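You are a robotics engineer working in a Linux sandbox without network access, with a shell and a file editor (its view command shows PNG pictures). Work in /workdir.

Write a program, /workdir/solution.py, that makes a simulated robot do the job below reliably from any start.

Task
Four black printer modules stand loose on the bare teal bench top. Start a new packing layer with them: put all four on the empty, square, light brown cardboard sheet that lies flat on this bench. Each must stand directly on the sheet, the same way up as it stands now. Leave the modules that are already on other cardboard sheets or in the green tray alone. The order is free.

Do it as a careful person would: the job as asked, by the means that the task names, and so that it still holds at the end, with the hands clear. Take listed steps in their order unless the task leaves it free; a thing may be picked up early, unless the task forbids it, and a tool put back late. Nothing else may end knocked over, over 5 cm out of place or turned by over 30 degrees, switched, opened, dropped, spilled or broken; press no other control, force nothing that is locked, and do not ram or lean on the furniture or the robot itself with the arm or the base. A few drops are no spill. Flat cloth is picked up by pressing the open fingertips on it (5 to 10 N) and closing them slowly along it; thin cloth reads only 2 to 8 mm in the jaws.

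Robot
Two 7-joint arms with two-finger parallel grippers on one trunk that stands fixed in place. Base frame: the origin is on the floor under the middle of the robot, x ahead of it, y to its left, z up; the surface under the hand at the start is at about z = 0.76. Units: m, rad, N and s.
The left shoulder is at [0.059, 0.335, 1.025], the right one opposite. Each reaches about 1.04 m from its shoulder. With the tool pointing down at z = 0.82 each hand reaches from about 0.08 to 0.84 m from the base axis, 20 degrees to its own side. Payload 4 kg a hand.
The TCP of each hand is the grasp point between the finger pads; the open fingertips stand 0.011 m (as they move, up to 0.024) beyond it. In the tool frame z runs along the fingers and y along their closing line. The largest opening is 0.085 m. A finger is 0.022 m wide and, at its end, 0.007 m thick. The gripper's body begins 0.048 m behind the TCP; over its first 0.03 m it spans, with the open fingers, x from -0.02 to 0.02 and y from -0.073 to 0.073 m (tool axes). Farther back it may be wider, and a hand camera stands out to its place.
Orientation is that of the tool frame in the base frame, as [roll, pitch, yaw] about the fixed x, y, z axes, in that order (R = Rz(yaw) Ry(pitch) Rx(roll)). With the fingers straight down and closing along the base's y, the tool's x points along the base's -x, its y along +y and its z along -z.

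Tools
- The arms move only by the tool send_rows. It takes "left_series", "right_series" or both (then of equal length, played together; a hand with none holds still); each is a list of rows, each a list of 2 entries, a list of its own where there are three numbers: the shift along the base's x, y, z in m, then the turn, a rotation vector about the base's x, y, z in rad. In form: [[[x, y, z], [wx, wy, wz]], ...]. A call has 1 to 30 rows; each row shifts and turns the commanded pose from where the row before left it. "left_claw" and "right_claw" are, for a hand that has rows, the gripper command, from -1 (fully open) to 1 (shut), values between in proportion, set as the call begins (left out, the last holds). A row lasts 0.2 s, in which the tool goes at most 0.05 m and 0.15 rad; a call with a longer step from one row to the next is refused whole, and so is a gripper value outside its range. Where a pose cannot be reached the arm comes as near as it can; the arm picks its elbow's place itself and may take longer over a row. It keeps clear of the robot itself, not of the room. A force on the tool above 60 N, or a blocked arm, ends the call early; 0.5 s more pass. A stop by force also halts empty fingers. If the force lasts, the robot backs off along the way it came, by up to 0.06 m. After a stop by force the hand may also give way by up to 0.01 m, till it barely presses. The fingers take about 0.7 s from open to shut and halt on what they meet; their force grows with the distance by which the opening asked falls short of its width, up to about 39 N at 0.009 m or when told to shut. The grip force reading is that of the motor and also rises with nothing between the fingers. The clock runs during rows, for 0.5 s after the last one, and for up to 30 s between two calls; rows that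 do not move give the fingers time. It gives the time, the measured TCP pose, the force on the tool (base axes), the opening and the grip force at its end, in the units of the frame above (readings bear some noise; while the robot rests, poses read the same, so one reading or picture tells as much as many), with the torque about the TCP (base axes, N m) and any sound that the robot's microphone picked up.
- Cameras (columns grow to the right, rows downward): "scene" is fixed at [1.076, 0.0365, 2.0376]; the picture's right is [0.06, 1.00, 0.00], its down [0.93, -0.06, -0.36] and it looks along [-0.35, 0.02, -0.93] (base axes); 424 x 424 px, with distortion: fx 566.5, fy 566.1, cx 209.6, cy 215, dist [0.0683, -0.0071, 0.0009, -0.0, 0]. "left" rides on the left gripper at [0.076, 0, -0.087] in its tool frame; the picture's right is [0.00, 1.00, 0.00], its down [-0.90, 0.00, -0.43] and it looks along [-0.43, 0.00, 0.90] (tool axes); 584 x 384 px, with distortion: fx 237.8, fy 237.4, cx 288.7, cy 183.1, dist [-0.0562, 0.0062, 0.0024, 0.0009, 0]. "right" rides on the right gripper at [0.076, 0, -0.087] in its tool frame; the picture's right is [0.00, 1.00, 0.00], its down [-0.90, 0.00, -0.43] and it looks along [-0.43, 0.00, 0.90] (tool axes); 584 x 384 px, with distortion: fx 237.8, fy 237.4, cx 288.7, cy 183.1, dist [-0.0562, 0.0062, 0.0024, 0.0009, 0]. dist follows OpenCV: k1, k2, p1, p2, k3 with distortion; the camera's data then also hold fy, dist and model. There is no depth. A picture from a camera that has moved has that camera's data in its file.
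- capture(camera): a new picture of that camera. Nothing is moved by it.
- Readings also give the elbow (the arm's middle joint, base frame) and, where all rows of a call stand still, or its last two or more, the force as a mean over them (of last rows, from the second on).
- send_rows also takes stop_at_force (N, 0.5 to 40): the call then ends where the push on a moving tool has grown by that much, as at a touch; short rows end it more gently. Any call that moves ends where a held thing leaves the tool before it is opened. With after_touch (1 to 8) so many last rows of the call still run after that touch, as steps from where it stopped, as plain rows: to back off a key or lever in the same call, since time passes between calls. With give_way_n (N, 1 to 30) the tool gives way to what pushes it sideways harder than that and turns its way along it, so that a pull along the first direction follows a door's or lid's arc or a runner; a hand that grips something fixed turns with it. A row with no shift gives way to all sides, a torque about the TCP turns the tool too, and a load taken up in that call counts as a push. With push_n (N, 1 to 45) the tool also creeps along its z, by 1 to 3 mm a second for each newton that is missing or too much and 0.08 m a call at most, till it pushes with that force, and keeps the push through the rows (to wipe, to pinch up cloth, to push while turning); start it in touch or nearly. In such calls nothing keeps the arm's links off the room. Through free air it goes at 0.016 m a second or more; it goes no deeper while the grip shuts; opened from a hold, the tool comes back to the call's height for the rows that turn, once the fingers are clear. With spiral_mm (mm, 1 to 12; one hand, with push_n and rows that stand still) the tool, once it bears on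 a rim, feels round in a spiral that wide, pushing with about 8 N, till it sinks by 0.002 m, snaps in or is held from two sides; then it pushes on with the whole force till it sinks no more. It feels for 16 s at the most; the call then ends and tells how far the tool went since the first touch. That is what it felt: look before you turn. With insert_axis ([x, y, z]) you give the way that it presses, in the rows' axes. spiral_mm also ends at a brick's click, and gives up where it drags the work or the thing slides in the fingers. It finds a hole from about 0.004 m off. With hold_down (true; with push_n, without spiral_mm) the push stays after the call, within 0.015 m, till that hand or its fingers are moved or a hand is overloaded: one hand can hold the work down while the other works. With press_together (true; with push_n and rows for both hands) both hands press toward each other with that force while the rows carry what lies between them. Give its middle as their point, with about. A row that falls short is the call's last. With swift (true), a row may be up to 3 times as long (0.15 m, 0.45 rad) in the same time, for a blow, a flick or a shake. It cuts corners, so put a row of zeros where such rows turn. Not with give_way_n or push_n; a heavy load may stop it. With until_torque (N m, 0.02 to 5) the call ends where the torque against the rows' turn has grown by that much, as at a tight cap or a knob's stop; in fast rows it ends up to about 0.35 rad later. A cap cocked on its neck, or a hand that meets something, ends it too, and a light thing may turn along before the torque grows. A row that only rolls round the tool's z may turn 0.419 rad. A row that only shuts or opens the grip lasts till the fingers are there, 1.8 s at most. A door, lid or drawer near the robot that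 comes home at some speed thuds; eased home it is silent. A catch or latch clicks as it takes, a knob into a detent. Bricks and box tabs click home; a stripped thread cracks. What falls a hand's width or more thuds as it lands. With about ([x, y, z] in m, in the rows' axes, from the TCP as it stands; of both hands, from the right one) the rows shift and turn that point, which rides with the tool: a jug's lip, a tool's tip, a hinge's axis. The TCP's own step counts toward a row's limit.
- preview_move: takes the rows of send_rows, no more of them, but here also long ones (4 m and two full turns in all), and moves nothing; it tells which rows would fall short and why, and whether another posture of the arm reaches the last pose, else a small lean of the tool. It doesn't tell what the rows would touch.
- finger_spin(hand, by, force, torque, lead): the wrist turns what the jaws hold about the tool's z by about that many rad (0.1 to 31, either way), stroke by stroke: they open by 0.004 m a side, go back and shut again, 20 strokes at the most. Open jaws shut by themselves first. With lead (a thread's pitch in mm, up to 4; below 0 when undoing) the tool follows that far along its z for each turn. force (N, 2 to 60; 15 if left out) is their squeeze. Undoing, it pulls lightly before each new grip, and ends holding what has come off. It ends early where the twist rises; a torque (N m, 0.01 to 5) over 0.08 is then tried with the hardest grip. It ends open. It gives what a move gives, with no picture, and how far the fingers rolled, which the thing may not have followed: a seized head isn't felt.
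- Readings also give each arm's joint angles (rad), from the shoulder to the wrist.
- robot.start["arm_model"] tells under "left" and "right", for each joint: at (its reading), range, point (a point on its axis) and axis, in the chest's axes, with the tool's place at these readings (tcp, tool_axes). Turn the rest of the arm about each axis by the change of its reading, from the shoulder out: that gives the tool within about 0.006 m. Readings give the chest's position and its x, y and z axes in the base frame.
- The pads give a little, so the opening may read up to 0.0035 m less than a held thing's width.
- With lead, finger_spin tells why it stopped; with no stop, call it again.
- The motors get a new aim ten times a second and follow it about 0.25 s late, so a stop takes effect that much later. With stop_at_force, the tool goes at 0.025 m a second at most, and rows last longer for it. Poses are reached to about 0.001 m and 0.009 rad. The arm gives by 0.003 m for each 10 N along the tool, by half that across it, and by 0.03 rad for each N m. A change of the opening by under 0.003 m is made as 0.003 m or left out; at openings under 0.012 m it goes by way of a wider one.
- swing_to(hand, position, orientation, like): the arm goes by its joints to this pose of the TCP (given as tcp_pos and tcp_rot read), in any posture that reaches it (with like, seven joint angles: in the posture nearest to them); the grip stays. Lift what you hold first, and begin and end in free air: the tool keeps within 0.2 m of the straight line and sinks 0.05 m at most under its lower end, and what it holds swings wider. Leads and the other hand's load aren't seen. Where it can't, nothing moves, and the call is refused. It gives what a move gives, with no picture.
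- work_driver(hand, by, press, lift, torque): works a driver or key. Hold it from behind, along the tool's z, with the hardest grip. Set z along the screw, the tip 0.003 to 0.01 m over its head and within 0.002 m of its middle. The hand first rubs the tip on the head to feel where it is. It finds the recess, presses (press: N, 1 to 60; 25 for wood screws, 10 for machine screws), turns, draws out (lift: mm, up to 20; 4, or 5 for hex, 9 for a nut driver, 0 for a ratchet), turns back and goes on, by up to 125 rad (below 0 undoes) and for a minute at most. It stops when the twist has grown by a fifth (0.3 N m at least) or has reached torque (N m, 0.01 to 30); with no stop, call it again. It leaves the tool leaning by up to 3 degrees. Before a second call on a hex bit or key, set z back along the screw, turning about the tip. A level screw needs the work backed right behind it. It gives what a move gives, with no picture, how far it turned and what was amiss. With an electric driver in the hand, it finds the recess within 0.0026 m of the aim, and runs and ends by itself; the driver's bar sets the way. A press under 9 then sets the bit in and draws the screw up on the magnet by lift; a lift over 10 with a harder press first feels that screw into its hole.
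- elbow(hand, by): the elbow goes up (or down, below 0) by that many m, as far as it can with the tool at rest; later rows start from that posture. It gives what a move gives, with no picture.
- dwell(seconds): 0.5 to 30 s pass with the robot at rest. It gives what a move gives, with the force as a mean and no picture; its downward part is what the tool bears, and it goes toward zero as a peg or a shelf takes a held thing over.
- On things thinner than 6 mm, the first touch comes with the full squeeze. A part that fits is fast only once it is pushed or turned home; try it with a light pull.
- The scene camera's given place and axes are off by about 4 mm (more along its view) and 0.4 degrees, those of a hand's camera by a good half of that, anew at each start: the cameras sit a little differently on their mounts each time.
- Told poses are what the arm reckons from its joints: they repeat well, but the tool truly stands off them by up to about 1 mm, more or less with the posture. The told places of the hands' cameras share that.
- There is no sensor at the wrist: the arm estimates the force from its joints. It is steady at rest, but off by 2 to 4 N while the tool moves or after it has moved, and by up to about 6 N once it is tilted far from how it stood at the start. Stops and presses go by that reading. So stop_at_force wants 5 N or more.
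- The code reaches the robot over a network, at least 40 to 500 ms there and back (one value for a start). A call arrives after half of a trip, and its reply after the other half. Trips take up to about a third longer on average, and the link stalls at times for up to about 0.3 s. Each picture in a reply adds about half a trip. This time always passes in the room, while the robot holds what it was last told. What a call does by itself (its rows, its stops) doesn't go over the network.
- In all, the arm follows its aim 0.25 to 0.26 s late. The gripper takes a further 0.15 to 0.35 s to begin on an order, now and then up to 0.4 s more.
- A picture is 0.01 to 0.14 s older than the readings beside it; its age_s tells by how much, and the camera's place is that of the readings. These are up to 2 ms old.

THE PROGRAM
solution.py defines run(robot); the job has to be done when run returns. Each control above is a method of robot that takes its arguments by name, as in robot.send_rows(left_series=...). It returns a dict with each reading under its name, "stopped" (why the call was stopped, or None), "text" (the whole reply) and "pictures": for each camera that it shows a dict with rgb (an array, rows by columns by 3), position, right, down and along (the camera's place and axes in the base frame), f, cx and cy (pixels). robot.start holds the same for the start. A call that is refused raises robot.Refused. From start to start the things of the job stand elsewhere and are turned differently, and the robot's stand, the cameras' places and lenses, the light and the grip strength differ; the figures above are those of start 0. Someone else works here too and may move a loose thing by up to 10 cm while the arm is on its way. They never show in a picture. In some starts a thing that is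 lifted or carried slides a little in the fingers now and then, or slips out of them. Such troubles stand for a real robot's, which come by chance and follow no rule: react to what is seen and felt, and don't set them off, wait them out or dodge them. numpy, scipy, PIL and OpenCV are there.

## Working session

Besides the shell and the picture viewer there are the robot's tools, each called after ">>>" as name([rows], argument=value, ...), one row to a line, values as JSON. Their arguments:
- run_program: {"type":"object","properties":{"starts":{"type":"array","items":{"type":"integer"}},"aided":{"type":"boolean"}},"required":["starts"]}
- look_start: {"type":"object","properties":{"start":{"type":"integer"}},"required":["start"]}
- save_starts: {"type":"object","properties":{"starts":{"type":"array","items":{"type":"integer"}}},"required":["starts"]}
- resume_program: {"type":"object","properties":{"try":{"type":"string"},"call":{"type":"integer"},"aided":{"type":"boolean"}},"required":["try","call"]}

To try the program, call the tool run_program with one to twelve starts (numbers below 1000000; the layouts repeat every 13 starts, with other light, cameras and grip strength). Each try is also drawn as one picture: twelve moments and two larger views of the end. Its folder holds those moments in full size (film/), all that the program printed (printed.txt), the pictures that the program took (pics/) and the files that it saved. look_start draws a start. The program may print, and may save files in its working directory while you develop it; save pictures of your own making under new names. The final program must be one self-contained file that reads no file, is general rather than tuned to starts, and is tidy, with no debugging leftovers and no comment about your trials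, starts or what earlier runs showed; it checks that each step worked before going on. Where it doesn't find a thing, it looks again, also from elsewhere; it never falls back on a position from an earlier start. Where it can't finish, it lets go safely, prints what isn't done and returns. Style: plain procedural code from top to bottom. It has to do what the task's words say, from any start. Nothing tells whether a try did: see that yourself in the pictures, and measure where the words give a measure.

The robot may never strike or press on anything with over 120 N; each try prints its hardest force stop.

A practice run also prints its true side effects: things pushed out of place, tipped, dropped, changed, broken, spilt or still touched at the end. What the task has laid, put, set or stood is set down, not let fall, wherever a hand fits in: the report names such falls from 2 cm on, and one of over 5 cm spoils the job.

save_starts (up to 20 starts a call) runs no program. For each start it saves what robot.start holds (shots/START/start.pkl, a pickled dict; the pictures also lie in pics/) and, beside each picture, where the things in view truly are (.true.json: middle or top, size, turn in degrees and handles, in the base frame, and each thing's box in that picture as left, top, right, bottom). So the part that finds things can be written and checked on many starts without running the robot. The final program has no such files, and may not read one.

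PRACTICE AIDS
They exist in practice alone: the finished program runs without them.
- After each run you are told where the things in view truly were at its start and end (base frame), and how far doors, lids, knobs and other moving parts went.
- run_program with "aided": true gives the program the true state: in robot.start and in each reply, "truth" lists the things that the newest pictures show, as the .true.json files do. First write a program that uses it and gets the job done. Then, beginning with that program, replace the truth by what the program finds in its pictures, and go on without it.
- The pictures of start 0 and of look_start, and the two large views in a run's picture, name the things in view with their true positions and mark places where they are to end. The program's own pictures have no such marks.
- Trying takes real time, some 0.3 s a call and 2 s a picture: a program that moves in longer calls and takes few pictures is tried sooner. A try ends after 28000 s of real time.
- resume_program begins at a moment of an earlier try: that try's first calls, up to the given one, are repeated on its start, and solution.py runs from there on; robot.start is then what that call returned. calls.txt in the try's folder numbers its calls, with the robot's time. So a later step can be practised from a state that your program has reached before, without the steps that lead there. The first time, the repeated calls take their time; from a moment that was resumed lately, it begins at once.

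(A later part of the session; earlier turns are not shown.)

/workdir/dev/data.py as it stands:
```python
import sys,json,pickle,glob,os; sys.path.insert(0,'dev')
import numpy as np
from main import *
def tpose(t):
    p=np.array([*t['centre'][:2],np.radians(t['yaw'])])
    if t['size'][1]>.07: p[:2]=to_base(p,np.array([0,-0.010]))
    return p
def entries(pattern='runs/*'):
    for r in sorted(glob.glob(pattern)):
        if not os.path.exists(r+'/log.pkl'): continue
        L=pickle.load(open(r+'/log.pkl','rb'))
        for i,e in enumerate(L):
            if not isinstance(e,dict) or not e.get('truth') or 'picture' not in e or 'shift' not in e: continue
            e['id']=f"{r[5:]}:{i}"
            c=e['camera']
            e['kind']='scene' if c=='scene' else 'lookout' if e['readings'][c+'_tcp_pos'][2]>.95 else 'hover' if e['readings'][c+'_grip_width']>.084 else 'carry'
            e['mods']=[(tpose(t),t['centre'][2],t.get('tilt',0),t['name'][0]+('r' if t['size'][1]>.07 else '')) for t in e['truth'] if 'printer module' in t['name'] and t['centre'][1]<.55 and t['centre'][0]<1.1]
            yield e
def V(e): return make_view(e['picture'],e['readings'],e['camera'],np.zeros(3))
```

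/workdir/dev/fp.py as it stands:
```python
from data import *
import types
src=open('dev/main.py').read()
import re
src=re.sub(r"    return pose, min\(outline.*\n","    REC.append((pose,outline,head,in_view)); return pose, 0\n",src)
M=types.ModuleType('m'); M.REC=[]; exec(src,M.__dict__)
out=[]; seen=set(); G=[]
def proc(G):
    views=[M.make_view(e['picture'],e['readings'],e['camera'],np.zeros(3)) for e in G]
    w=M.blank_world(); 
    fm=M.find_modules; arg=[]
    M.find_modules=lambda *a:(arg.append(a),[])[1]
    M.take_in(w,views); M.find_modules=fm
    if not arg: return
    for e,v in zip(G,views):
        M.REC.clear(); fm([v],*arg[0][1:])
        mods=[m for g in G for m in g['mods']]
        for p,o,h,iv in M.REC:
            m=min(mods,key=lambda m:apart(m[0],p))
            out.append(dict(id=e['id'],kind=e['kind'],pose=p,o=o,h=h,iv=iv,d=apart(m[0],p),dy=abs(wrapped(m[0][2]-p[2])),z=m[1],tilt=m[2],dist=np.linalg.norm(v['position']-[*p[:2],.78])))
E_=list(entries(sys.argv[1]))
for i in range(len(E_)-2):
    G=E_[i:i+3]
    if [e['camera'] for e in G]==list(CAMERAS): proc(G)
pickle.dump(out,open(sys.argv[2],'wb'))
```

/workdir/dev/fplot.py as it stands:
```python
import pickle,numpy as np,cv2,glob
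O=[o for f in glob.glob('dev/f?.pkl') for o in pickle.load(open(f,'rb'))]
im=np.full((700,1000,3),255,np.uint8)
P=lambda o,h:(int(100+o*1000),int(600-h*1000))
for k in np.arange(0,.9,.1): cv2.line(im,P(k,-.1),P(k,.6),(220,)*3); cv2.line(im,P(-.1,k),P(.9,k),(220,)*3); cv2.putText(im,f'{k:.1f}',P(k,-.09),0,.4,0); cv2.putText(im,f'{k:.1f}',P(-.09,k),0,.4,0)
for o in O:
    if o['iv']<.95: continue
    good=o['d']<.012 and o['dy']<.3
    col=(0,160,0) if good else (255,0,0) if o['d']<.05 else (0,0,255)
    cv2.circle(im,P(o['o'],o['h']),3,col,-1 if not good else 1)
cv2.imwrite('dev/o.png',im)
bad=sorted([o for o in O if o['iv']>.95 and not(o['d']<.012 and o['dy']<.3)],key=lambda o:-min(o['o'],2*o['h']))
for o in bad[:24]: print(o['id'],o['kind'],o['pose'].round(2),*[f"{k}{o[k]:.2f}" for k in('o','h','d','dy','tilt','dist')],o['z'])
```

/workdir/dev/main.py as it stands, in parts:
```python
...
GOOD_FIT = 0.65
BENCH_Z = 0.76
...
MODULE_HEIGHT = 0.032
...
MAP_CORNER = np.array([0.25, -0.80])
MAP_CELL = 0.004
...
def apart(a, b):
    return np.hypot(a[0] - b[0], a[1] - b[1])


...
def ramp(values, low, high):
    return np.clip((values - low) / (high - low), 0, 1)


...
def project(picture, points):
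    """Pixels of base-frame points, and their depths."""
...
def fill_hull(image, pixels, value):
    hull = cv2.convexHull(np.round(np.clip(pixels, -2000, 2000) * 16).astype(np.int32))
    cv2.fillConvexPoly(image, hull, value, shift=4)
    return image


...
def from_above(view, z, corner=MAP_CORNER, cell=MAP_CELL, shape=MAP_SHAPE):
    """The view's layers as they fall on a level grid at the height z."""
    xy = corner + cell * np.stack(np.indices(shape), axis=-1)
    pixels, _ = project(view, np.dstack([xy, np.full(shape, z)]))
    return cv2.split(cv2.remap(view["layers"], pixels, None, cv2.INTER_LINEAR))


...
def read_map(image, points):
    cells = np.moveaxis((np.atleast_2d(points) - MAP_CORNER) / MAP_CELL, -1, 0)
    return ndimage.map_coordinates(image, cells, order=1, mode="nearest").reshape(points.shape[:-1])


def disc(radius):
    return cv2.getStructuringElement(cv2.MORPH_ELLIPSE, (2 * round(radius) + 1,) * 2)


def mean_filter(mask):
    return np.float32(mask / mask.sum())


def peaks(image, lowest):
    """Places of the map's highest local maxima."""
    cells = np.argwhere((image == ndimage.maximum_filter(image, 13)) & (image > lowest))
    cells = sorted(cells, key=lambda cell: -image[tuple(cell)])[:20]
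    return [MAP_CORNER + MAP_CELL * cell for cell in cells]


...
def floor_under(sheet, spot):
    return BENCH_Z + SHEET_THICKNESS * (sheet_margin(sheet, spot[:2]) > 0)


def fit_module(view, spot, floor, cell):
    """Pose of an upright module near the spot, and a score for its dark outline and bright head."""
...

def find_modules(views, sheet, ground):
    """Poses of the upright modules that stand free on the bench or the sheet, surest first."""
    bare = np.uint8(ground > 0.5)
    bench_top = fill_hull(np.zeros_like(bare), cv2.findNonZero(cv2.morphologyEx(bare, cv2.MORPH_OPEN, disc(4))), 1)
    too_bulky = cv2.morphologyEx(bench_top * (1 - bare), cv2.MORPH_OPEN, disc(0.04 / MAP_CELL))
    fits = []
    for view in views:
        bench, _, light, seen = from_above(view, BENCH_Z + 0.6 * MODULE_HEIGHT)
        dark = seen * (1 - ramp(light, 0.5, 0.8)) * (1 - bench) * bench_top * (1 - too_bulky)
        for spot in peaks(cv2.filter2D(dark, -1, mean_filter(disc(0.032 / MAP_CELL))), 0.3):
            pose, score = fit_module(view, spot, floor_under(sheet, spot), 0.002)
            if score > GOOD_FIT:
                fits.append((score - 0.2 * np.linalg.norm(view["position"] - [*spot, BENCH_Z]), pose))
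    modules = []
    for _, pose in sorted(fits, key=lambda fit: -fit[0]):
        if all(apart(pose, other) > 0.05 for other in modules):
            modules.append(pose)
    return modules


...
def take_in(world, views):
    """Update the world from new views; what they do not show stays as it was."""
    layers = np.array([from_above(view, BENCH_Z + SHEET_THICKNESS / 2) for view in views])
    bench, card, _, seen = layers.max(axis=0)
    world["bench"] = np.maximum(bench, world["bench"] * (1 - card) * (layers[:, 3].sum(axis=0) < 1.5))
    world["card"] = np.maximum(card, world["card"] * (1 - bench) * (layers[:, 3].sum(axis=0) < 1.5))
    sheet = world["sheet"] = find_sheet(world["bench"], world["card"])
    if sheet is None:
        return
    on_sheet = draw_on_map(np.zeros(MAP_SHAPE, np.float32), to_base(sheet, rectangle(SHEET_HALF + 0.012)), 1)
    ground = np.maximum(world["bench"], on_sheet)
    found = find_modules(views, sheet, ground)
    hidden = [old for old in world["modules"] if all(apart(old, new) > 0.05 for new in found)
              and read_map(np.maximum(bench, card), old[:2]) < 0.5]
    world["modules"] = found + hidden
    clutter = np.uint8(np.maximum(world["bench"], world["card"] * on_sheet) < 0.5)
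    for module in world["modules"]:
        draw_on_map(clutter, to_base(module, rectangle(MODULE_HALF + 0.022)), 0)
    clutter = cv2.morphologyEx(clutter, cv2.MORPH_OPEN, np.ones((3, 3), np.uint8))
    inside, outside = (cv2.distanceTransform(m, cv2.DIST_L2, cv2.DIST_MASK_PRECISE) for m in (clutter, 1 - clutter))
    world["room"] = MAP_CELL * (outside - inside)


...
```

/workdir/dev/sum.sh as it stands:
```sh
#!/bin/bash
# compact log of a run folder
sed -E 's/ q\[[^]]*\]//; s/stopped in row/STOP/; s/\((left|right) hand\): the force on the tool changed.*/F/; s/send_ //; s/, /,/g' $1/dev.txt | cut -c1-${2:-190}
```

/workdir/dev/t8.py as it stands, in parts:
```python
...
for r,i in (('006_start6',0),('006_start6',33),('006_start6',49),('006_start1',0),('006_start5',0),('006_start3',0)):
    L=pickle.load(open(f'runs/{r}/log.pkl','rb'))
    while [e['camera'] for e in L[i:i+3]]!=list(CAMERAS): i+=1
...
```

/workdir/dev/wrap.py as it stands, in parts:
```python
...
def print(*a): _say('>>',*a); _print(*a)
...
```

View /workdir/dev/o.png

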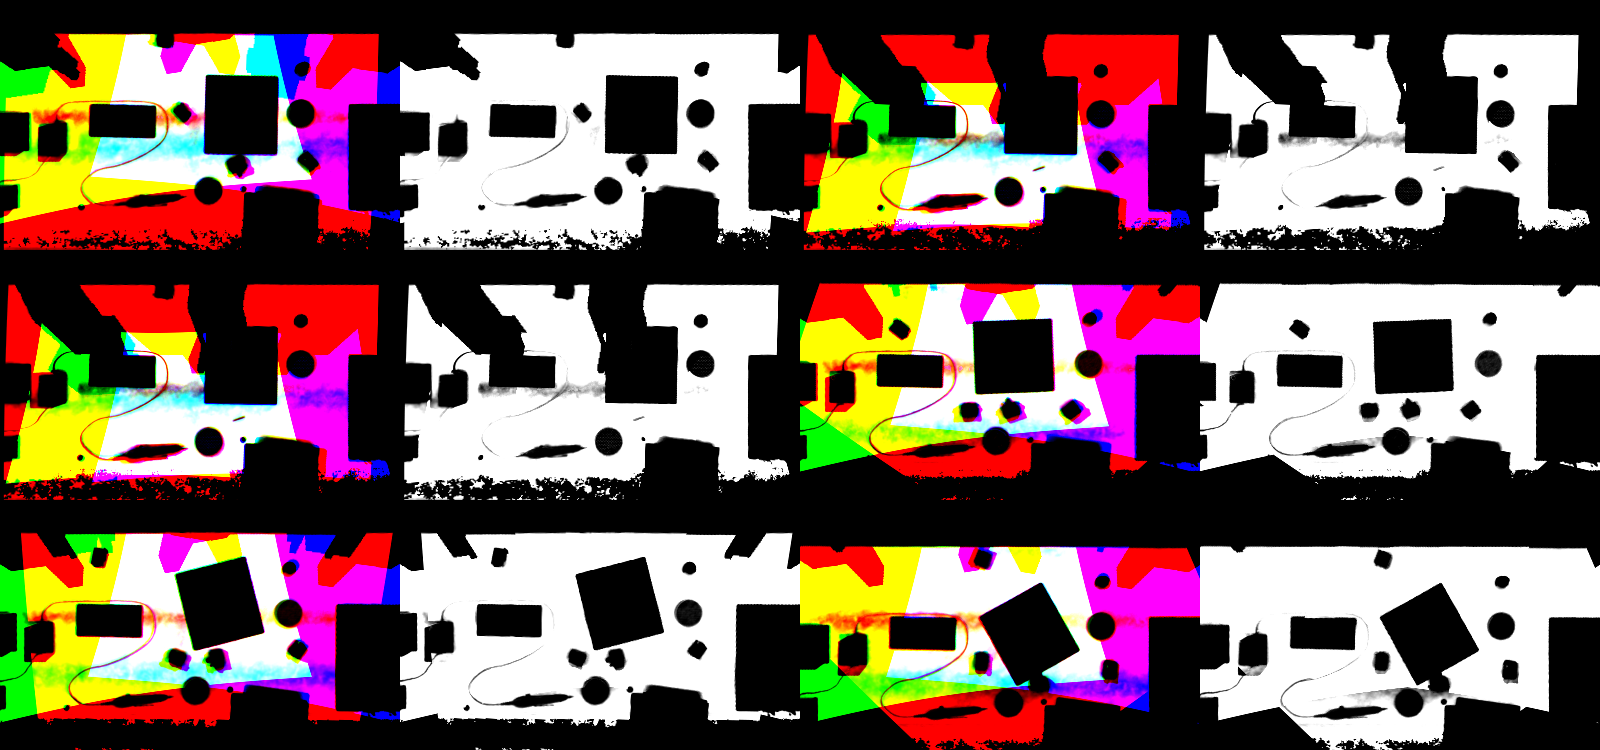

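```bash
cd /workdir; python3 - <<'E'
s=open('dev/main.py').read()
a=s.index('def find_modules('); b=s.index('            if score > GOOD_FIT:')
s=s[:a]+'''def small_things(bare):
    """Map of what covers the bench top and is not too bulky to be a module."""
    bench_top = fill_hull(np.zeros_like(bare), cv2.findNonZero(cv2.morphologyEx(bare, cv2.MORPH_OPEN, disc(4))), 1)
    covered = bench_top * (1 - bare)
    bulky = cv2.dilate(cv2.erode(covered, disc(0.044 / MAP_CELL)), disc(0.06 / MAP_CELL))
    return np.float32(covered > bulky)


def find_modules(views, sheet, bare):
    """Poses of the upright modules that stand free on the bench or the sheet, surest first."""
    small = small_things(bare)
    fits = []
    for view in views:
        bench, _, light, seen = from_above(view, BENCH_Z + 0.6 * MODULE_HEIGHT)
        dark = seen * (1 - ramp(light, 0.5, 0.8)) * (1 - bench)
        for spot in peaks(cv2.filter2D(dark, -1, mean_filter(disc(0.032 / MAP_CELL))), 0.3):
            if read_map(small, spot) < 0.5:
                continue
            pose, score = fit_module(view, spot, floor_under(sheet, spot), 0.002)
'''+s[b:]
s=s.replace('''    cells = np.argwhere((image == ndimage.maximum_filter(image, 13)) & (image > lowest))
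    cells = sorted(cells, key=lambda cell: -image[tuple(cell)])[:20]
    return [MAP_CORNER + MAP_CELL * cell for cell in cells]''','''    labels, count = ndimage.label((image >= ndimage.maximum_filter(image, 13) - 0.001) & (image > lowest))
    return [MAP_CORNER + MAP_CELL * np.array(cell) for cell in ndimage.center_of_mass(image, labels, range(1, count + 1))]''').replace("Places of the map's highest local maxima.","Places of the map's local maxima.")
s=s.replace('''    ground = np.maximum(world["bench"], on_sheet)
    found = find_modules(views, sheet, ground)
''','''    found = find_modules(views, sheet, np.uint8(np.maximum(bench, card * on_sheet) + 1 - seen > 0.5))
''')
open('dev/main.py','w').write(s)
E
(python3 dev/fp.py 'runs/00[56]_start[0-3]' dev/fa.pkl & python3 dev/fp.py 'runs/006_start[4-6]' dev/fb.pkl; wait); python3 dev/fplot.py >/dev/null; cp dev/o.png dev/o1.png; python3 dev/fmos.py; python3 -c "
import cv2,numpy as np
a=cv2.resize(cv2.imread('dev/o1.png'),(600,420)); b=cv2.imread('dev/o.png'); cv2.imwrite('dev/o.png',np.vstack([np.pad(a,((0,0),(0,600),(0,0))),b]))"
```

```text
(no output)
```

View /workdir/dev/o.png

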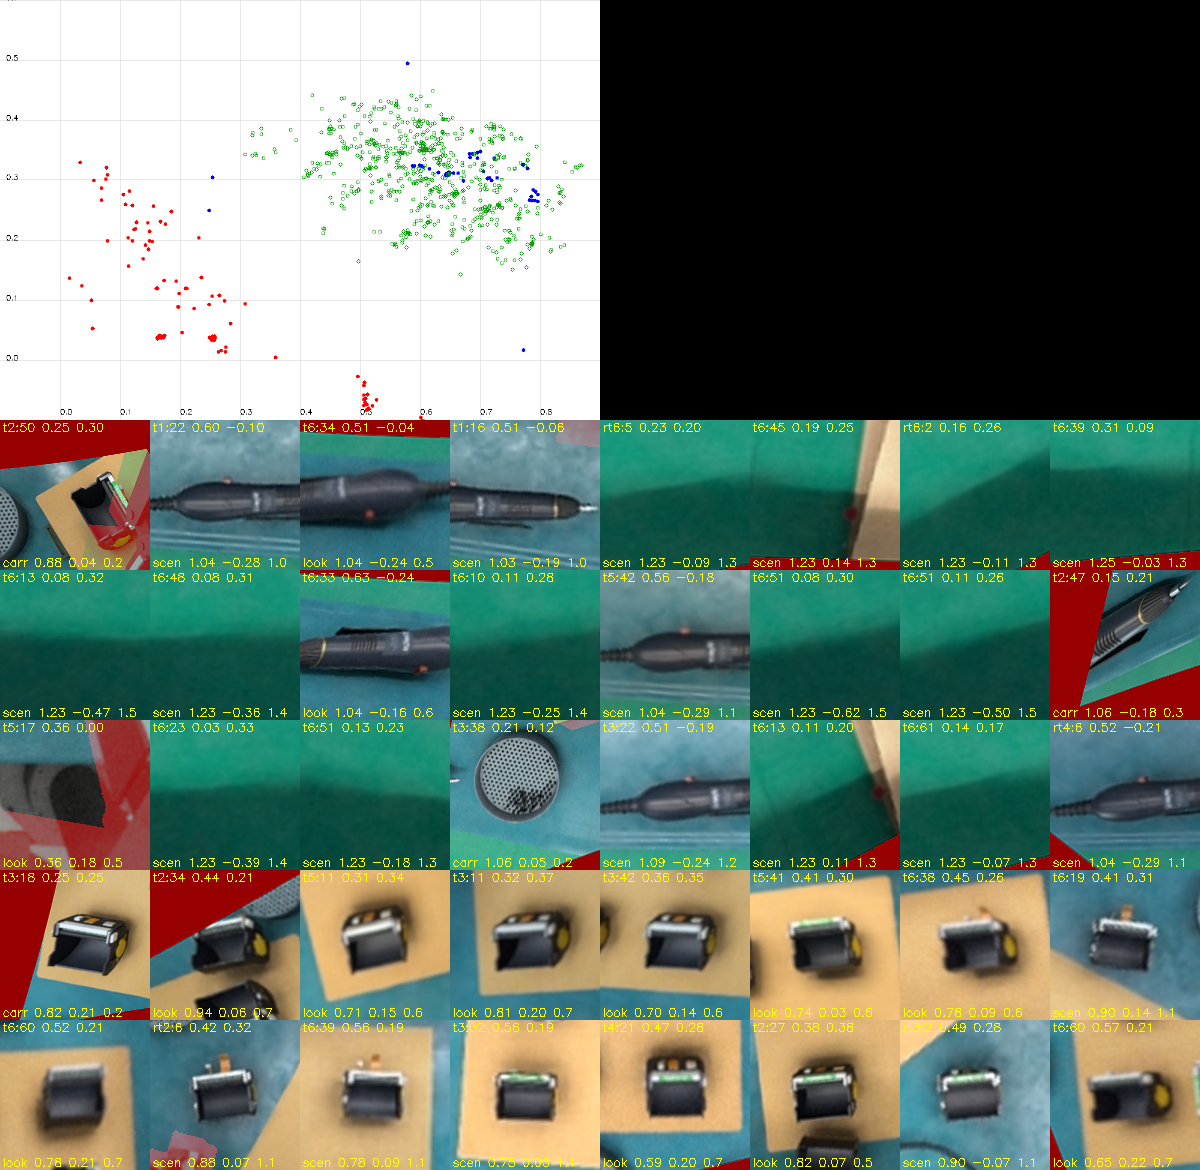

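```bash
cd /workdir; sed -i 's/^GOOD_FIT = .*/GOOD_FIT = 0.58/; s/^LOW_CARRY, HIGH_CARRY = .*/LOW_CARRY, HIGH_CARRY = 0.034, 0.047/' dev/main.py; cat dev/main.py dev/wrap.py > solution.py; python3 -c "import solution"
```

```text
(no output)
```

>>> run_program(starts=[7,8,9,10,11,12,2], aided=true)

```text
start 7: the program ran to its end; ended at 160 s after 92 calls; force stops 0; side effects: none; picture: runs/007_start7/film.png
truly, at the start (base frame, m): printer module middle [0.601, -0.187, 0.776], turned 119.0 degrees; square cardboard sheet middle [0.741, 0.108, 0.761], turned -171.0 degrees; printer module middle [0.954, 0.19, 0.776], turned 33.0 degrees; printer module middle [0.942, 0.08, 0.776], turned -90.0 degrees; tested printer module middle [0.937, -0.033, 0.776], turned 26.0 degrees; screw jar lid middle [0.58, 0.4, 0.814], turned -90.0 degrees; screw jar middle [0.58, 0.4, 0.789], turned -90.0 degrees; cardboard offcut middle [0.78, -0.312, 0.761], turned -91.0 degrees; spare screw tray middle [0.75, 0.4, 0.767], turned -90.0 degrees; screwdriver cord middle [0.857, -0.338, 0.766]
truly, at the end (base frame, m): printer module middle [0.689, 0.035, 0.779], turned 99.0 degrees; square cardboard sheet middle [0.741, 0.108, 0.761], turned -171.0 degrees; printer module middle [0.8, 0.18, 0.779], turned 11.0 degrees; printer module middle [0.675, 0.159, 0.779], turned -81.0 degrees; tested printer module middle [0.822, 0.056, 0.779], turned 8.0 degrees; screw jar lid middle [0.58, 0.4, 0.814], turned -90.0 degrees; screw jar middle [0.58, 0.4, 0.789], turned -90.0 degrees; spare screw tray middle [0.75, 0.4, 0.767], turned -90.0 degrees; cardboard offcut middle [0.78, -0.312, 0.761], turned -91.0 degrees
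truly, parts that move: supply switch turns from -11 (shut) to 11 (open) degrees: 11 at the start, 11 to 11 on the way, 11 at the end; start lever turns from 0 (shut) to 5 (open) degrees: -0 at the start, -0 to -0 on the way, -0 at the end; screwdriver bit turns from 0 (shut) to 360 (open) degrees: 0 at the start, 0 to 0 on the way, 0 at the end; direction switch slides from 0 (shut) to 8 (open) mm: -0 at the start, -0 to -0 on the way, -0 at the end
Done: all four modules stand on the sheet.

start 8: the program ran to its end; ended at 158 s after 90 calls; force stops 0; side effects: none; picture: runs/007_start8/film.png
truly, at the start (base frame, m): printer module middle [0.446, -0.314, 0.776], turned -10.0 degrees; square cardboard sheet middle [0.679, 0.047, 0.761], turned 4.0 degrees; printer module middle [0.826, 0.358, 0.776], turned -115.0 degrees; printer module middle [0.906, 0.22, 0.776], turned -102.0 degrees; tested printer module middle [0.871, -0.083, 0.776], turned 123.0 degrees; screw jar lid middle [0.53, 0.35, 0.814], turned -90.0 degrees; screw jar middle [0.53, 0.35, 0.789], turned -90.0 degrees; spare screw tray middle [0.7, 0.35, 0.767], turned -90.0 degrees; cardboard offcut middle [0.73, -0.362, 0.761], turned -91.0 degrees; screwdriver cord middle [0.807, -0.388, 0.766]
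truly, at the end (base frame, m): printer module middle [0.618, -0.02, 0.779], turned 4.0 degrees; square cardboard sheet middle [0.679, 0.047, 0.761], turned 4.0 degrees; printer module middle [0.608, 0.106, 0.779], turned -85.0 degrees; printer module middle [0.755, 0.115, 0.779], turned -86.0 degrees; tested printer module middle [0.755, -0.01, 0.779], turned 94.0 degrees; screw jar lid middle [0.53, 0.35, 0.814], turned -90.0 degrees; screw jar middle [0.53, 0.35, 0.789], turned -90.0 degrees; spare screw tray middle [0.7, 0.35, 0.767], turned -90.0 degrees; cardboard offcut middle [0.73, -0.362, 0.761], turned -91.0 degrees; screwdriver cord middle [0.807, -0.388, 0.766]
truly, parts that move: start lever turns from 0 (shut) to 5 (open) degrees: -0 at the start, -0 to -0 on the way, -0 at the end; screwdriver bit turns from 0 (shut) to 360 (open) degrees: 0 at the start, 0 to 0 on the way, 0 at the end; supply switch turns from -11 (shut) to 11 (open) degrees: 11 at the start, 11 to 11 on the way, 11 at the end
Done: all four modules stand on the sheet.

start 9: the program ran to its end; ended at 175 s after 108 calls; force stops 0; side effects: none; picture: runs/007_start9/film.png
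truly, at the start (base frame, m): printer module middle [0.398, -0.185, 0.776], turned 84.0 degrees; square cardboard sheet middle [0.626, -0.014, 0.761], turned 178.0 degrees; printer module middle [0.841, 0.369, 0.776], turned 150.0 degrees; printer module middle [0.786, 0.238, 0.776], turned -18.0 degrees; tested printer module middle [0.825, 0.032, 0.776], turned 96.0 degrees; screw jar lid middle [0.48, 0.35, 0.814], turned -90.0 degrees; screw jar middle [0.48, 0.35, 0.789], turned -90.0 degrees; spare screw tray middle [0.65, 0.35, 0.767], turned -90.0 degrees; cardboard offcut middle [0.68, -0.362, 0.761], turned -91.0 degrees
truly, at the end (base frame, m): printer module middle [0.558, -0.074, 0.779], turned 89.0 degrees; square cardboard sheet middle [0.626, -0.014, 0.761], turned 178.0 degrees; printer module middle [0.699, 0.049, 0.779], turned 179.0 degrees; printer module middle [0.563, 0.063, 0.779], turned -2.0 degrees; tested printer module middle [0.695, -0.076, 0.779], turned 89.0 degrees; screw jar lid middle [0.48, 0.35, 0.814], turned -90.0 degrees; screw jar middle [0.48, 0.35, 0.789], turned -90.0 degrees; spare screw tray middle [0.65, 0.35, 0.767], turned -90.0 degrees; cardboard offcut middle [0.68, -0.362, 0.761], turned -91.0 degrees; screwdriver cord middle [0.757, -0.388, 0.766]; small module board middle [0.789, 0.248, 0.761], turned -18.0 degrees
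truly, parts that move: start lever turns from 0 (shut) to 5 (open) degrees: -0 at the start, -0 to -0 on the way, -0 at the end; direction switch slides from 0 (shut) to 8 (open) mm: -0 at the start, -0 to -0 on the way, -0 at the end; screwdriver bit turns from 0 (shut) to 360 (open) degrees: 0 at the start, 0 to 0 on the way, 0 at the end
Looking again: the module did not get to its slot.
Done: all four modules stand on the sheet.

start 10: the program ran to its end; ended at 155 s after 92 calls; force stops 0; side effects: none; picture: runs/007_start10/film.png
truly, at the start (base frame, m): printer module middle [0.572, -0.277, 0.776], turned -1.0 degrees; square cardboard sheet middle [0.654, 0.123, 0.761], turned -123.0 degrees; printer module middle [0.902, 0.215, 0.776], turned -153.0 degrees; printer module middle [0.877, 0.115, 0.776], turned -80.0 degrees; tested printer module middle [0.898, -0.035, 0.776], turned -95.0 degrees; screw jar lid middle [0.53, 0.4, 0.814], turned -90.0 degrees; screw jar middle [0.53, 0.4, 0.789], turned -90.0 degrees; spare screw tray middle [0.7, 0.4, 0.767], turned -90.0 degrees; cardboard offcut middle [0.73, -0.312, 0.761], turned -91.0 degrees
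truly, at the end (base frame, m): printer module middle [0.566, 0.104, 0.779], turned -34.0 degrees; square cardboard sheet middle [0.654, 0.123, 0.761], turned -123.0 degrees; printer module middle [0.744, 0.155, 0.779], turned 149.0 degrees; printer module middle [0.65, 0.21, 0.779], turned -121.0 degrees; tested printer module middle [0.674, 0.032, 0.779], turned -123.0 degrees; screw jar lid middle [0.53, 0.4, 0.814], turned -90.0 degrees; screw jar middle [0.53, 0.4, 0.789], turned -90.0 degrees; spare screw tray middle [0.7, 0.4, 0.767], turned -90.0 degrees; cardboard offcut middle [0.73, -0.312, 0.761], turned -91.0 degrees; screwdriver cord middle [0.807, -0.338, 0.766]; supply switch middle [0.767, -0.558, 0.819], turned to 11.0 degrees (shut -11.0, open 11.0)
truly, parts that move: supply switch turns from -11 (shut) to 11 (open) degrees: 11 at the start, 11 to 11 on the way, 11 at the end; screwdriver speed dial turns from -50 (shut) to 50 (open) degrees: 50 at the start, 50 to 50 on the way, 50 at the end; start lever turns from 0 (shut) to 5 (open) degrees: -0 at the start, -0 to -0 on the way, -0 at the end; screwdriver bit turns from 0 (shut) to 360 (open) degrees: 0 at the start, 0 to 0 on the way, 0 at the end; direction switch slides from 0 (shut) to 8 (open) mm: -0 at the start, -0 to -0 on the way, -0 at the end
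Done: all four modules stand on the sheet.

start 11: the program ran to its end; ended at 163 s after 90 calls; force stops 0; side effects: none; picture: runs/007_start11/film.png
truly, at the start (base frame, m): printer module middle [0.584, -0.152, 0.776], turned 63.0 degrees; square cardboard sheet middle [0.676, 0.121, 0.761], turned 92.0 degrees; printer module middle [0.873, 0.433, 0.776], turned 106.0 degrees; printer module middle [0.903, 0.155, 0.776], turned -88.0 degrees; tested printer module middle [0.92, -0.088, 0.776], turned -170.0 degrees; screw jar lid middle [0.53, 0.4, 0.814], turned -90.0 degrees; screw jar middle [0.53, 0.4, 0.789], turned -90.0 degrees; spare screw tray middle [0.7, 0.4, 0.767], turned -90.0 degrees
truly, at the end (base frame, m): printer module middle [0.616, 0.05, 0.779], turned 92.0 degrees; square cardboard sheet middle [0.676, 0.121, 0.761], turned 92.0 degrees; printer module middle [0.611, 0.186, 0.779], turned 92.0 degrees; printer module middle [0.747, 0.191, 0.779], turned -88.0 degrees; tested printer module middle [0.739, 0.056, 0.779], turned -176.0 degrees; screw jar lid middle [0.53, 0.4, 0.814], turned -90.0 degrees; screw jar middle [0.53, 0.4, 0.789], turned -90.0 degrees; spare screw tray middle [0.7, 0.4, 0.767], turned -90.0 degrees; cardboard offcut middle [0.73, -0.312, 0.761], turned -91.0 degrees; screwdriver cord middle [0.807, -0.338, 0.766]; supply switch middle [0.767, -0.558, 0.819], turned to 11.0 degrees (shut -11.0, open 11.0)
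truly, parts that move: supply switch turns from -11 (shut) to 11 (open) degrees: 11 at the start, 11 to 11 on the way, 11 at the end; start lever turns from 0 (shut) to 5 (open) degrees: -0 at the start, -0 to -0 on the way, -0 at the end; screwdriver bit turns from 0 (shut) to 360 (open) degrees: 0 at the start, 0 to 0 on the way, 0 at the end; direction switch slides from 0 (shut) to 8 (open) mm: -0 at the start, -0 to -0 on the way, -0 at the end
Done: all four modules stand on the sheet.

start 12: the program ran to its end; ended at 160 s after 92 calls; force stops 0; side effects: none; picture: runs/007_start12/film.png
truly, at the start (base frame, m): printer module middle [0.517, -0.343, 0.776], turned -77.0 degrees; square cardboard sheet middle [0.656, 0.064, 0.761], turned -69.0 degrees; printer module middle [0.923, 0.345, 0.776], turned -120.0 degrees; printer module middle [0.892, 0.034, 0.776], turned 175.0 degrees; tested printer module middle [0.892, -0.101, 0.776], turned -32.0 degrees; screw jar lid middle [0.53, 0.35, 0.814], turned -90.0 degrees; screw jar middle [0.53, 0.35, 0.789], turned -90.0 degrees; spare screw tray middle [0.7, 0.35, 0.767], turned -90.0 degrees
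truly, at the end (base frame, m): printer module middle [0.573, 0.104, 0.779], turned -69.0 degrees; square cardboard sheet middle [0.656, 0.064, 0.761], turned -69.0 degrees; printer module middle [0.69, 0.149, 0.779], turned -69.0 degrees; printer module middle [0.626, -0.032, 0.779], turned -159.0 degrees; tested printer module middle [0.741, 0.023, 0.779], turned -69.0 degrees; screw jar lid middle [0.53, 0.35, 0.814], turned -90.0 degrees; screw jar middle [0.53, 0.35, 0.789], turned -90.0 degrees; spare screw tray middle [0.7, 0.35, 0.767], turned -90.0 degrees; cardboard offcut middle [0.73, -0.362, 0.761], turned -91.0 degrees; screwdriver cord middle [0.807, -0.388, 0.766]
truly, parts that move: supply switch turns from -11 (shut) to 11 (open) degrees: 11 at the start, 11 to 11 on the way, 11 at the end; screwdriver speed dial turns from -50 (shut) to 50 (open) degrees: 50 at the start, 50 to 50 on the way, 50 at the end; start lever turns from 0 (shut) to 5 (open) degrees: -0 at the start, -0 to -0 on the way, -0 at the end; screwdriver bit turns from 0 (shut) to 360 (open) degrees: 0 at the start, 0 to 0 on the way, 0 at the end; direction switch slides from 0 (shut) to 8 (open) mm: -0 at the start, -0 to -0 on the way, -0 at the end
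Done: all four modules stand on the sheet.

start 2: the program ran to its end; ended at 185 s after 108 calls; force stops 0; side effects: none; picture: runs/007_start2/film.png
truly, at the start (base frame, m): printer module middle [0.474, -0.235, 0.776], turned 145.0 degrees; square cardboard sheet middle [0.678, 0.065, 0.761], turned -90.0 degrees; printer module middle [0.883, 0.204, 0.776], turned 8.0 degrees; printer module middle [0.884, 0.058, 0.776], turned -143.0 degrees; tested printer module middle [0.819, -0.134, 0.776], turned 82.0 degrees; screw jar lid middle [0.53, 0.35, 0.814], turned -90.0 degrees; screw jar middle [0.53, 0.35, 0.789], turned -90.0 degrees; spare screw tray middle [0.7, 0.35, 0.767], turned -90.0 degrees; cardboard offcut middle [0.73, -0.362, 0.761], turned -91.0 degrees; screwdriver cord middle [0.807, -0.388, 0.766]
truly, at the end (base frame, m): printer module middle [0.616, 0.001, 0.779], turned 179.0 degrees; square cardboard sheet middle [0.677, 0.066, 0.761], turned -90.0 degrees; printer module middle [0.617, 0.138, 0.779], turned 0.0 degrees; printer module middle [0.743, 0.127, 0.779], turned 179.0 degrees; tested printer module middle [0.77, -0.004, 0.779], turned 89.0 degrees; screw jar lid middle [0.53, 0.35, 0.814], turned -90.0 degrees; screw jar middle [0.53, 0.35, 0.789], turned -90.0 degrees; spare screw tray middle [0.7, 0.35, 0.767], turned -90.0 degrees; cardboard offcut middle [0.73, -0.362, 0.761], turned -91.0 degrees; screwdriver cord middle [0.807, -0.388, 0.766]
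truly, parts that move: start lever turns from 0 (shut) to 5 (open) degrees: -0 at the start, -0 to -0 on the way, -0 at the end; screwdriver bit turns from 0 (shut) to 360 (open) degrees: 0 at the start, 0 to 0 on the way, 0 at the end; direction switch slides from 0 (shut) to 8 (open) mm: -0 at the start, -0 to -0 on the way, -0 at the end
Looking again: the module did not get to its slot.
Done: all four modules stand on the sheet.
```

```bash
cd /workdir; for s in 9 2; do echo "== $s"; dev/sum.sh runs/007_start$s 220 | grep -B12 -A4 ">> Look"; done; for s in 7 8 9 10 11 12 2; do echo "== $s"; grep -E "HELD|FIT|ROUTE" runs/007_start$s/dev.txt | sed -E 's/  HELD \[\(\[[^]]*\],//; s/\)\]//; s/FIT \[[^]]*\]/FIT/; s/ROUTE ([^ ]*) .*\]\]/R\1/; s/z0.776 t0//' | tr '\n' '|' | sed 's/  FIT/\nFIT/g'; echo; done
```

```text
== 9
  FIT [0.827,0.032,1.658] 1.05 err [-0.2,-2.0] -1deg z0.776 t0
  #29 59.1 l n1 [0.797,0.029,0.837,0.087,0.527] F[1.9,0.7,-1.7] w0.0852
  #30 62.3 l n13 [0.827,0.032,0.784,0.087,0.527] F[0.6,0.9,0.0] w0.0852
  #31 64.0 l n1 [0.828,0.032,0.785,0.089,0.529] F[1.9,1.7,1.1] w0.0712
  #32 65.6 l n5 [0.827,0.031,0.819,0.087,0.527] F[1.4,1.0,-2.2] w0.0712
  HELD [([0.826,0.032,1.676],0.809,0)]
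WORLD [0.63,-0.012,-0.035] [[0.788,0.232,-0.314],[0.56,-0.07,1.606],[0.844,0.372,2.618]] 0.7s
  ROUTE -0.99 [[0.827,0.032,0.785,0.087,0.524],[0.761,-0.023,0.787,0.087,0.524],[0.696,-0.077,0.788,-0.035,0.524]] 0.034
  #36 69.8 l n11 [0.751,-0.032,0.819,0.071,0.529] F[2.2,0.4,-1.2] w0.0304 STOP 7 (left hand): the held thing left the tool; the commanded pose is now the measured one
  #37 71.7 l n1 [0.751,-0.032,0.819,0.071,0.529] F[2.0,-0.5,-1.3] w0.0852
  #38 73.3 l n5 [0.721,-0.034,0.872,0.071,0.529] F[2.1,0.4,-1.4] w0.0852
  #39 74.7 l n4 [0.72,-0.034,1.001,0.071,0.527] F[2.4,1.2,-1.7] w0.0852
>> Looking again: the module did not get to its slot.
  #40 78.0 swing l n0 [0.58,0.301,1.12,-0.145,0.503] F[2.1,-0.1,0.2] w0.0852
WORLD [0.63,-0.012,-0.017] [[0.786,0.228,-0.297],[0.844,0.368,2.601],[0.796,-0.01,1.641],[0.562,-0.074,1.536]] 1.2s
PICK right [0.796,-0.01,1.641] {'pose': [0.796,-0.01,0.785,0.07,0.436],'height': 0.025,'width': 0.071,'opening': 0.085,'module': [0.0,0.0,1.571]} 1.5s
  #44 84.7 r n13 [0.771,-0.013,0.839,0.07,0.436] F[0.1,-0.3,-1.3] w0.0848
== 2
  #24 53.0 swing l n0 [0.58,0.3,1.12,-0.148,0.501] F[3.2,-1.3,-0.8] w0.0851
WORLD [0.682,0.068,1.553] [[0.472,-0.234,2.513],[0.618,0.14,0.035],[0.818,-0.132,1.466],[0.878,0.066,-2.531]] 1.1s
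PICK right [0.818,-0.132,1.466] {'pose': [0.818,-0.132,0.785,-0.105,0.349],'height': 0.025,'width': 0.071,'opening': 0.085,'module': [0.0,0.0,1.571]} 1.7s
  #28 61.1 r n12 [0.798,-0.129,0.842,-0.11,0.348] F[1.3,1.5,1.7] w0.0851
  FIT [0.821,-0.134,1.414] 1.09 err [0.3,-2.0] -1deg z0.776 t0
  #30 62.8 r n2 [0.797,-0.131,0.84,-0.161,0.431] F[1.8,2.4,1.8] w0.0851
  #31 65.8 r n12 [0.821,-0.134,0.786,-0.161,0.431] F[0.3,3.0,1.2] w0.0851
  #32 67.6 r n1 [0.821,-0.134,0.786,-0.16,0.433] F[-0.1,2.9,2.8] w0.0716
  #33 69.3 r n5 [0.822,-0.133,0.82,-0.16,0.433] F[1.1,1.2,0.6] w0.056 STOP 5 (right hand): the held thing left the tool; the commanded pose is now the measured one
  #34 71.1 r n1 [0.822,-0.134,0.82,-0.16,0.433] F[0.9,1.1,0.6] w0.0851
  #35 72.6 r n4 [0.796,-0.13,0.874,-0.16,0.433] F[1.0,1.4,-0.5] w0.0851
  #36 74.2 r n4 [0.797,-0.13,1.005,-0.16,0.433] F[2.3,0.9,1.0] w0.0851
>> Looking again: the module did not get to its slot.
  #37 77.4 swing r n0 [0.58,-0.3,1.12,0.15,0.503] F[-0.8,1.4,0.6] w0.0851
WORLD [0.682,0.068,1.553] [[0.618,0.14,0.0],[0.474,-0.234,2.513],[0.878,0.066,-2.531],[0.82,-0.13,1.466]] 1.1s
PICK right [0.474,-0.234,2.513] {'pose': [0.474,-0.234,0.787,-0.628,0.175],'height': 0.027,'width': 0.057,'opening': 0.075,'module': [0.0,0.0,3.142]} 1.6s
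  #41 84.8 r n11 [0.466,-0.228,0.846,-0.632,0.176] F[1.2,-1.4,1.1] w0.0851
== 7

FIT 1.13 err [-0.1, -2.2] 0deg | 0.81, 0|  R-0.48 0.034| 0.81, 0|
FIT 0.88 err [-0.0, 3.0] 0deg | 0.81, 0|  R-0.49 0.034| 0.81, 0|
FIT 1.01 err [2.7, -1.3] 1deg | 0.81, 0|  R-0.20 0.034| 0.809, 0|
FIT 1.07 err [3.9, -1.3] -0deg | 0.81, 0|  R0.34 0.034| 0.809, 0|
== 8

FIT 1.19 err [0.5, 1.3] -1deg | 0.809, 1|  R-0.52 0.034| 0.81, 1|
FIT 1.17 err [-0.1, 0.8] 0deg | 0.81, 0|  R-0.89 0.034| 0.81, 0|
FIT 1.12 err [0.3, -1.4] -0deg | 0.81, 0|  R-1.04 0.034| 0.808, 5|
FIT 1.13 err [-0.0, -0.0] 0deg | 0.809, 0|  R0.41 0.034| 0.809, 0|
== 9

FIT 1.09 err [-0.8, -2.1] -1deg | 0.81, 0|  R-1.08 0.034| 0.81, 0|
FIT 1.05 err [-0.2, -2.0] -1deg | 0.809, 0|  R-0.99 0.034|
FIT 1.11 err [-1.4, -2.8] -1deg z0.778 t3| 0.81, 2|  R-1.14 0.034| 0.809, 0|
FIT 1.08 err [1.2, -0.1] 0deg | 0.809, 7|  R-0.92 0.034| 0.81, 7|
FIT 1.06 err [-1.7, -1.0] -1deg | 0.811, 1|  R0.46 0.034| 0.81, 1|
== 10

FIT 1.15 err [1.0, 0.0] 1deg | 0.81, 0|  R-0.39 0.034| 0.81, 1|
FIT 1.07 err [0.4, 0.8] -1deg | 0.81, 0|  R-0.42 0.034| 0.81, 0|
FIT 1.06 err [-3.6, -0.4] 0deg | 0.81, 0|  R-0.24 0.034| 0.81, 3|
FIT 0.95 err [0.9, 1.1] -1deg | 0.81, 3|  R0.45 0.034| 0.804, 2|
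== 11

FIT 1.15 err [0.4, -2.2] 0deg | 0.809, 0|  R-0.59 0.034| 0.809, 0|
FIT 1.10 err [-0.3, 1.0] -0deg | 0.81, 0|  R-0.90 0.034| 0.81, 0|
FIT 1.12 err [-0.9, -2.7] 0deg | 0.809, 0|  R-0.69 0.034| 0.809, 0|
FIT 1.04 err [-4.1, -0.3] 0deg | 0.81, 2|  R0.26 0.034| 0.81, 2|
== 12

FIT 1.13 err [-0.5, 2.2] -1deg | 0.81, 0|  R-0.74 0.034| 0.802, 1|
FIT 1.01 err [-2.0, -1.2] -1deg | 0.81, 4|  R-0.69 0.034| 0.81, 4|
FIT 1.09 err [-0.5, 0.9] 1deg | 0.809, 0|  R-0.77 0.034| 0.805, 4|
FIT 0.98 err [0.0, -0.0] -0deg | 0.809, 0|  R0.40 0.034| 0.809, 0|
== 2

FIT 1.12 err [-0.0, -0.0] 2deg | 0.809, 0|  R-0.69 0.034| 0.81, 0|
FIT 1.09 err [0.3, -2.0] -1deg |
FIT 1.18 err [-0.8, -0.6] -1deg | 0.809, 0|  R-0.37 0.034| 0.809, 0|
FIT 1.03 err [-3.4, -1.2] 1deg | 0.81, 5|  R-0.54 0.034| 0.809, 4|
FIT 0.77 err [-1.0, 2.2] -6deg z0.778 t25|
FIT 0.81 err [-1.1, 3.2] -6deg z0.778 t25| 0.786, 44|  R0.20 0.034| 0.787, 44|
```

```bash
cd /workdir; dev/sum.sh runs/007_start2 200 | tail -24; cat > dev/show.py <<'E'
from data import *
r=sys.argv[1]; L=pickle.load(open(f'runs/{r}/log.pkl','rb'))
x,y=map(float,sys.argv[2].split(',')); ims=[]
for i in map(int,sys.argv[3:]):
    e=L[i]; v=e['picture']; tr=[t for t in e['truth'] or [] if 'printer' in t['name']]
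    t=min(tr,key=lambda t:apart(t['centre'],(x,y))) if tr else {'centre':[x,y,.78]}
    px,d=project(v,np.array(t['centre'])); h=max(int(v['f']*.075/d),12)
    im=cv2.getRectSubPix(v['rgb'],(2*h,2*h),tuple(map(float,px))); im=cv2.resize(np.uint8(255*(im/255)**.7),(300,300),interpolation=cv2.INTER_CUBIC)[...,::-1].copy()
    cv2.putText(im,f"{i} {e['camera']} n{e['n']} z{t['centre'][2]} t{t.get('tilt')}",(2,12),0,.45,(0,255,255)); ims.append(im)
ims+=[0*ims[0]]*(-len(ims)%4)
cv2.imwrite('dev/o.png',np.vstack([np.hstack(ims[k:k+4]) for k in range(0,len(ims),4)]))
E
python3 -c "
import pickle
L=pickle.load(open('runs/007_start2/log.pkl','rb'))
print([(i,e['camera'][0],e['n'],[(t['centre'][2],t['tilt']) for t in e['truth'] if 'tested' in t['name']]) for i,e in enumerate(L) if e['camera']=='right'])"
```

```text
WORLD [0.682,0.068,1.553] [[0.618,0.14,0.0],[0.62,0.002,-3.142],[0.748,0.14,3.124],[0.819,-0.131,1.501]] 0.9s
PICK left [0.819,-0.131,1.501] {'pose': [0.819,-0.131,0.785,-0.07,0.785],'height': 0.025,'width': 0.071,'opening': 0.085,'module': [0.0,0.0,1.571]} 0.2s
  #85 155.5 l n16 [0.776,-0.129,0.827,-0.07,0.785] F[2.2,-0.1,0.0] w0.0851
  FIT [0.823,-0.134,1.326] 0.77 err [-1.0,2.2] -6deg z0.778 t25
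  #87 157.9 l n3 [0.782,-0.124,0.826,-0.241,0.785] F[2.4,-0.6,0.4] w0.0851
  FIT [0.822,-0.134,1.326] 0.81 err [-1.1,3.2] -6deg z0.778 t25
  #89 159.4 l n1 [0.781,-0.124,0.827,-0.241,0.787] F[3.2,-0.7,-0.3] w0.0851
  #90 163.2 l n12 [0.822,-0.135,0.786,-0.241,0.785] F[4.4,-0.9,-0.6] w0.0851
  #91 164.9 l n1 [0.822,-0.135,0.786,-0.241,0.787] F[3.9,-1.0,-0.7] w0.0716
  #92 166.6 l n5 [0.821,-0.134,0.82,-0.241,0.785] F[3.9,-0.7,-0.7] w0.0712
  HELD [([0.83,-0.137,1.326],0.786,44)]
WORLD [0.682,0.068,1.553] [[0.62,0.142,0.0],[0.748,0.14,3.124],[0.62,0.002,-3.142]] 0.5s
  ROUTE 0.20 [[0.822,-0.134,0.785,-0.244,0.785],[0.783,-0.067,0.786,-0.244,0.785],[0.744,-0.001,0.788,-0.017,0.785]] 0.034
  #96 171.3 l n9 [0.743,-0.003,0.82,-0.014,0.785] F[2.9,-1.5,2.0] w0.0709
  HELD [([0.752,-0.004,1.553],0.787,44)]
WORLD [0.682,0.068,1.553] [[0.62,0.142,0.0],[0.748,0.14,-3.142],[0.62,0.002,-3.142]] 0.5s
  #100 174.1 l n20 [0.742,-0.003,0.82,-0.017,0.785] F[3.2,-1.3,1.2] w0.0709 STOP 4 F
  #101 175.9 l n20 [0.743,-0.003,0.82,-0.017,0.785] F[2.6,-1.9,1.2] w0.0709 STOP 6 F
  #102 177.5 l n1 [0.743,-0.003,0.82,-0.017,0.785] F[2.9,-2.1,0.3] w0.0851
  #103 179.0 l n4 [0.7,-0.001,0.862,-0.016,0.785] F[3.3,-0.1,0.3] w0.0851
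  #104 180.6 l n4 [0.7,-0.001,0.992,-0.017,0.784] F[3.5,-0.4,0.3] w0.0851
  #105 184.3 swing l n0 [0.58,0.3,1.12,-0.15,0.501] F[3.4,-0.2,0.5] w0.0851
WORLD [0.682,0.068,1.588] [[0.618,0.14,0.0],[0.616,0.0,-3.142],[0.772,-0.004,1.571],[0.748,0.136,-3.142]] 1.0s
>> Done: all four modules stand on the sheet.
[(1, 'r', 4, [(0.776, 0)]), (5, 'r', 14, [(0.776, 0)]), (8, 'r', 18, [(0.776, 0)]), (11, 'r', 26, [(0.776, 0)]), (13, 'r', 29, [(0.776, 0)]), (15, 'r', 39, [(0.778, 25)]), (17, 'r', 42, [(0.778, 25)]), (19, 'r', 49, [(0.778, 25)]), (22, 'r', 53, [(0.778, 25)]), (25, 'r', 61, [(0.778, 25)]), (27, 'r', 64, [(0.778, 25)]), (29, 'r', 71, [(0.778, 25)]), (32, 'r', 75, [(0.778, 25)]), (35, 'r', 83, [(0.778, 25)]), (40, 'r', 94, [(0.786, 44)]), (43, 'r', 98, [(0.787, 44)]), (46, 'r', 107, [(0.779, 0)])]
```

```bash
cd /workdir; python3 dev/show.py 007_start2 0.82,-0.13 11 13 15 16 19 34 35 36 37 38 39 40 42 43 45 46
```

```text
(no output)
```

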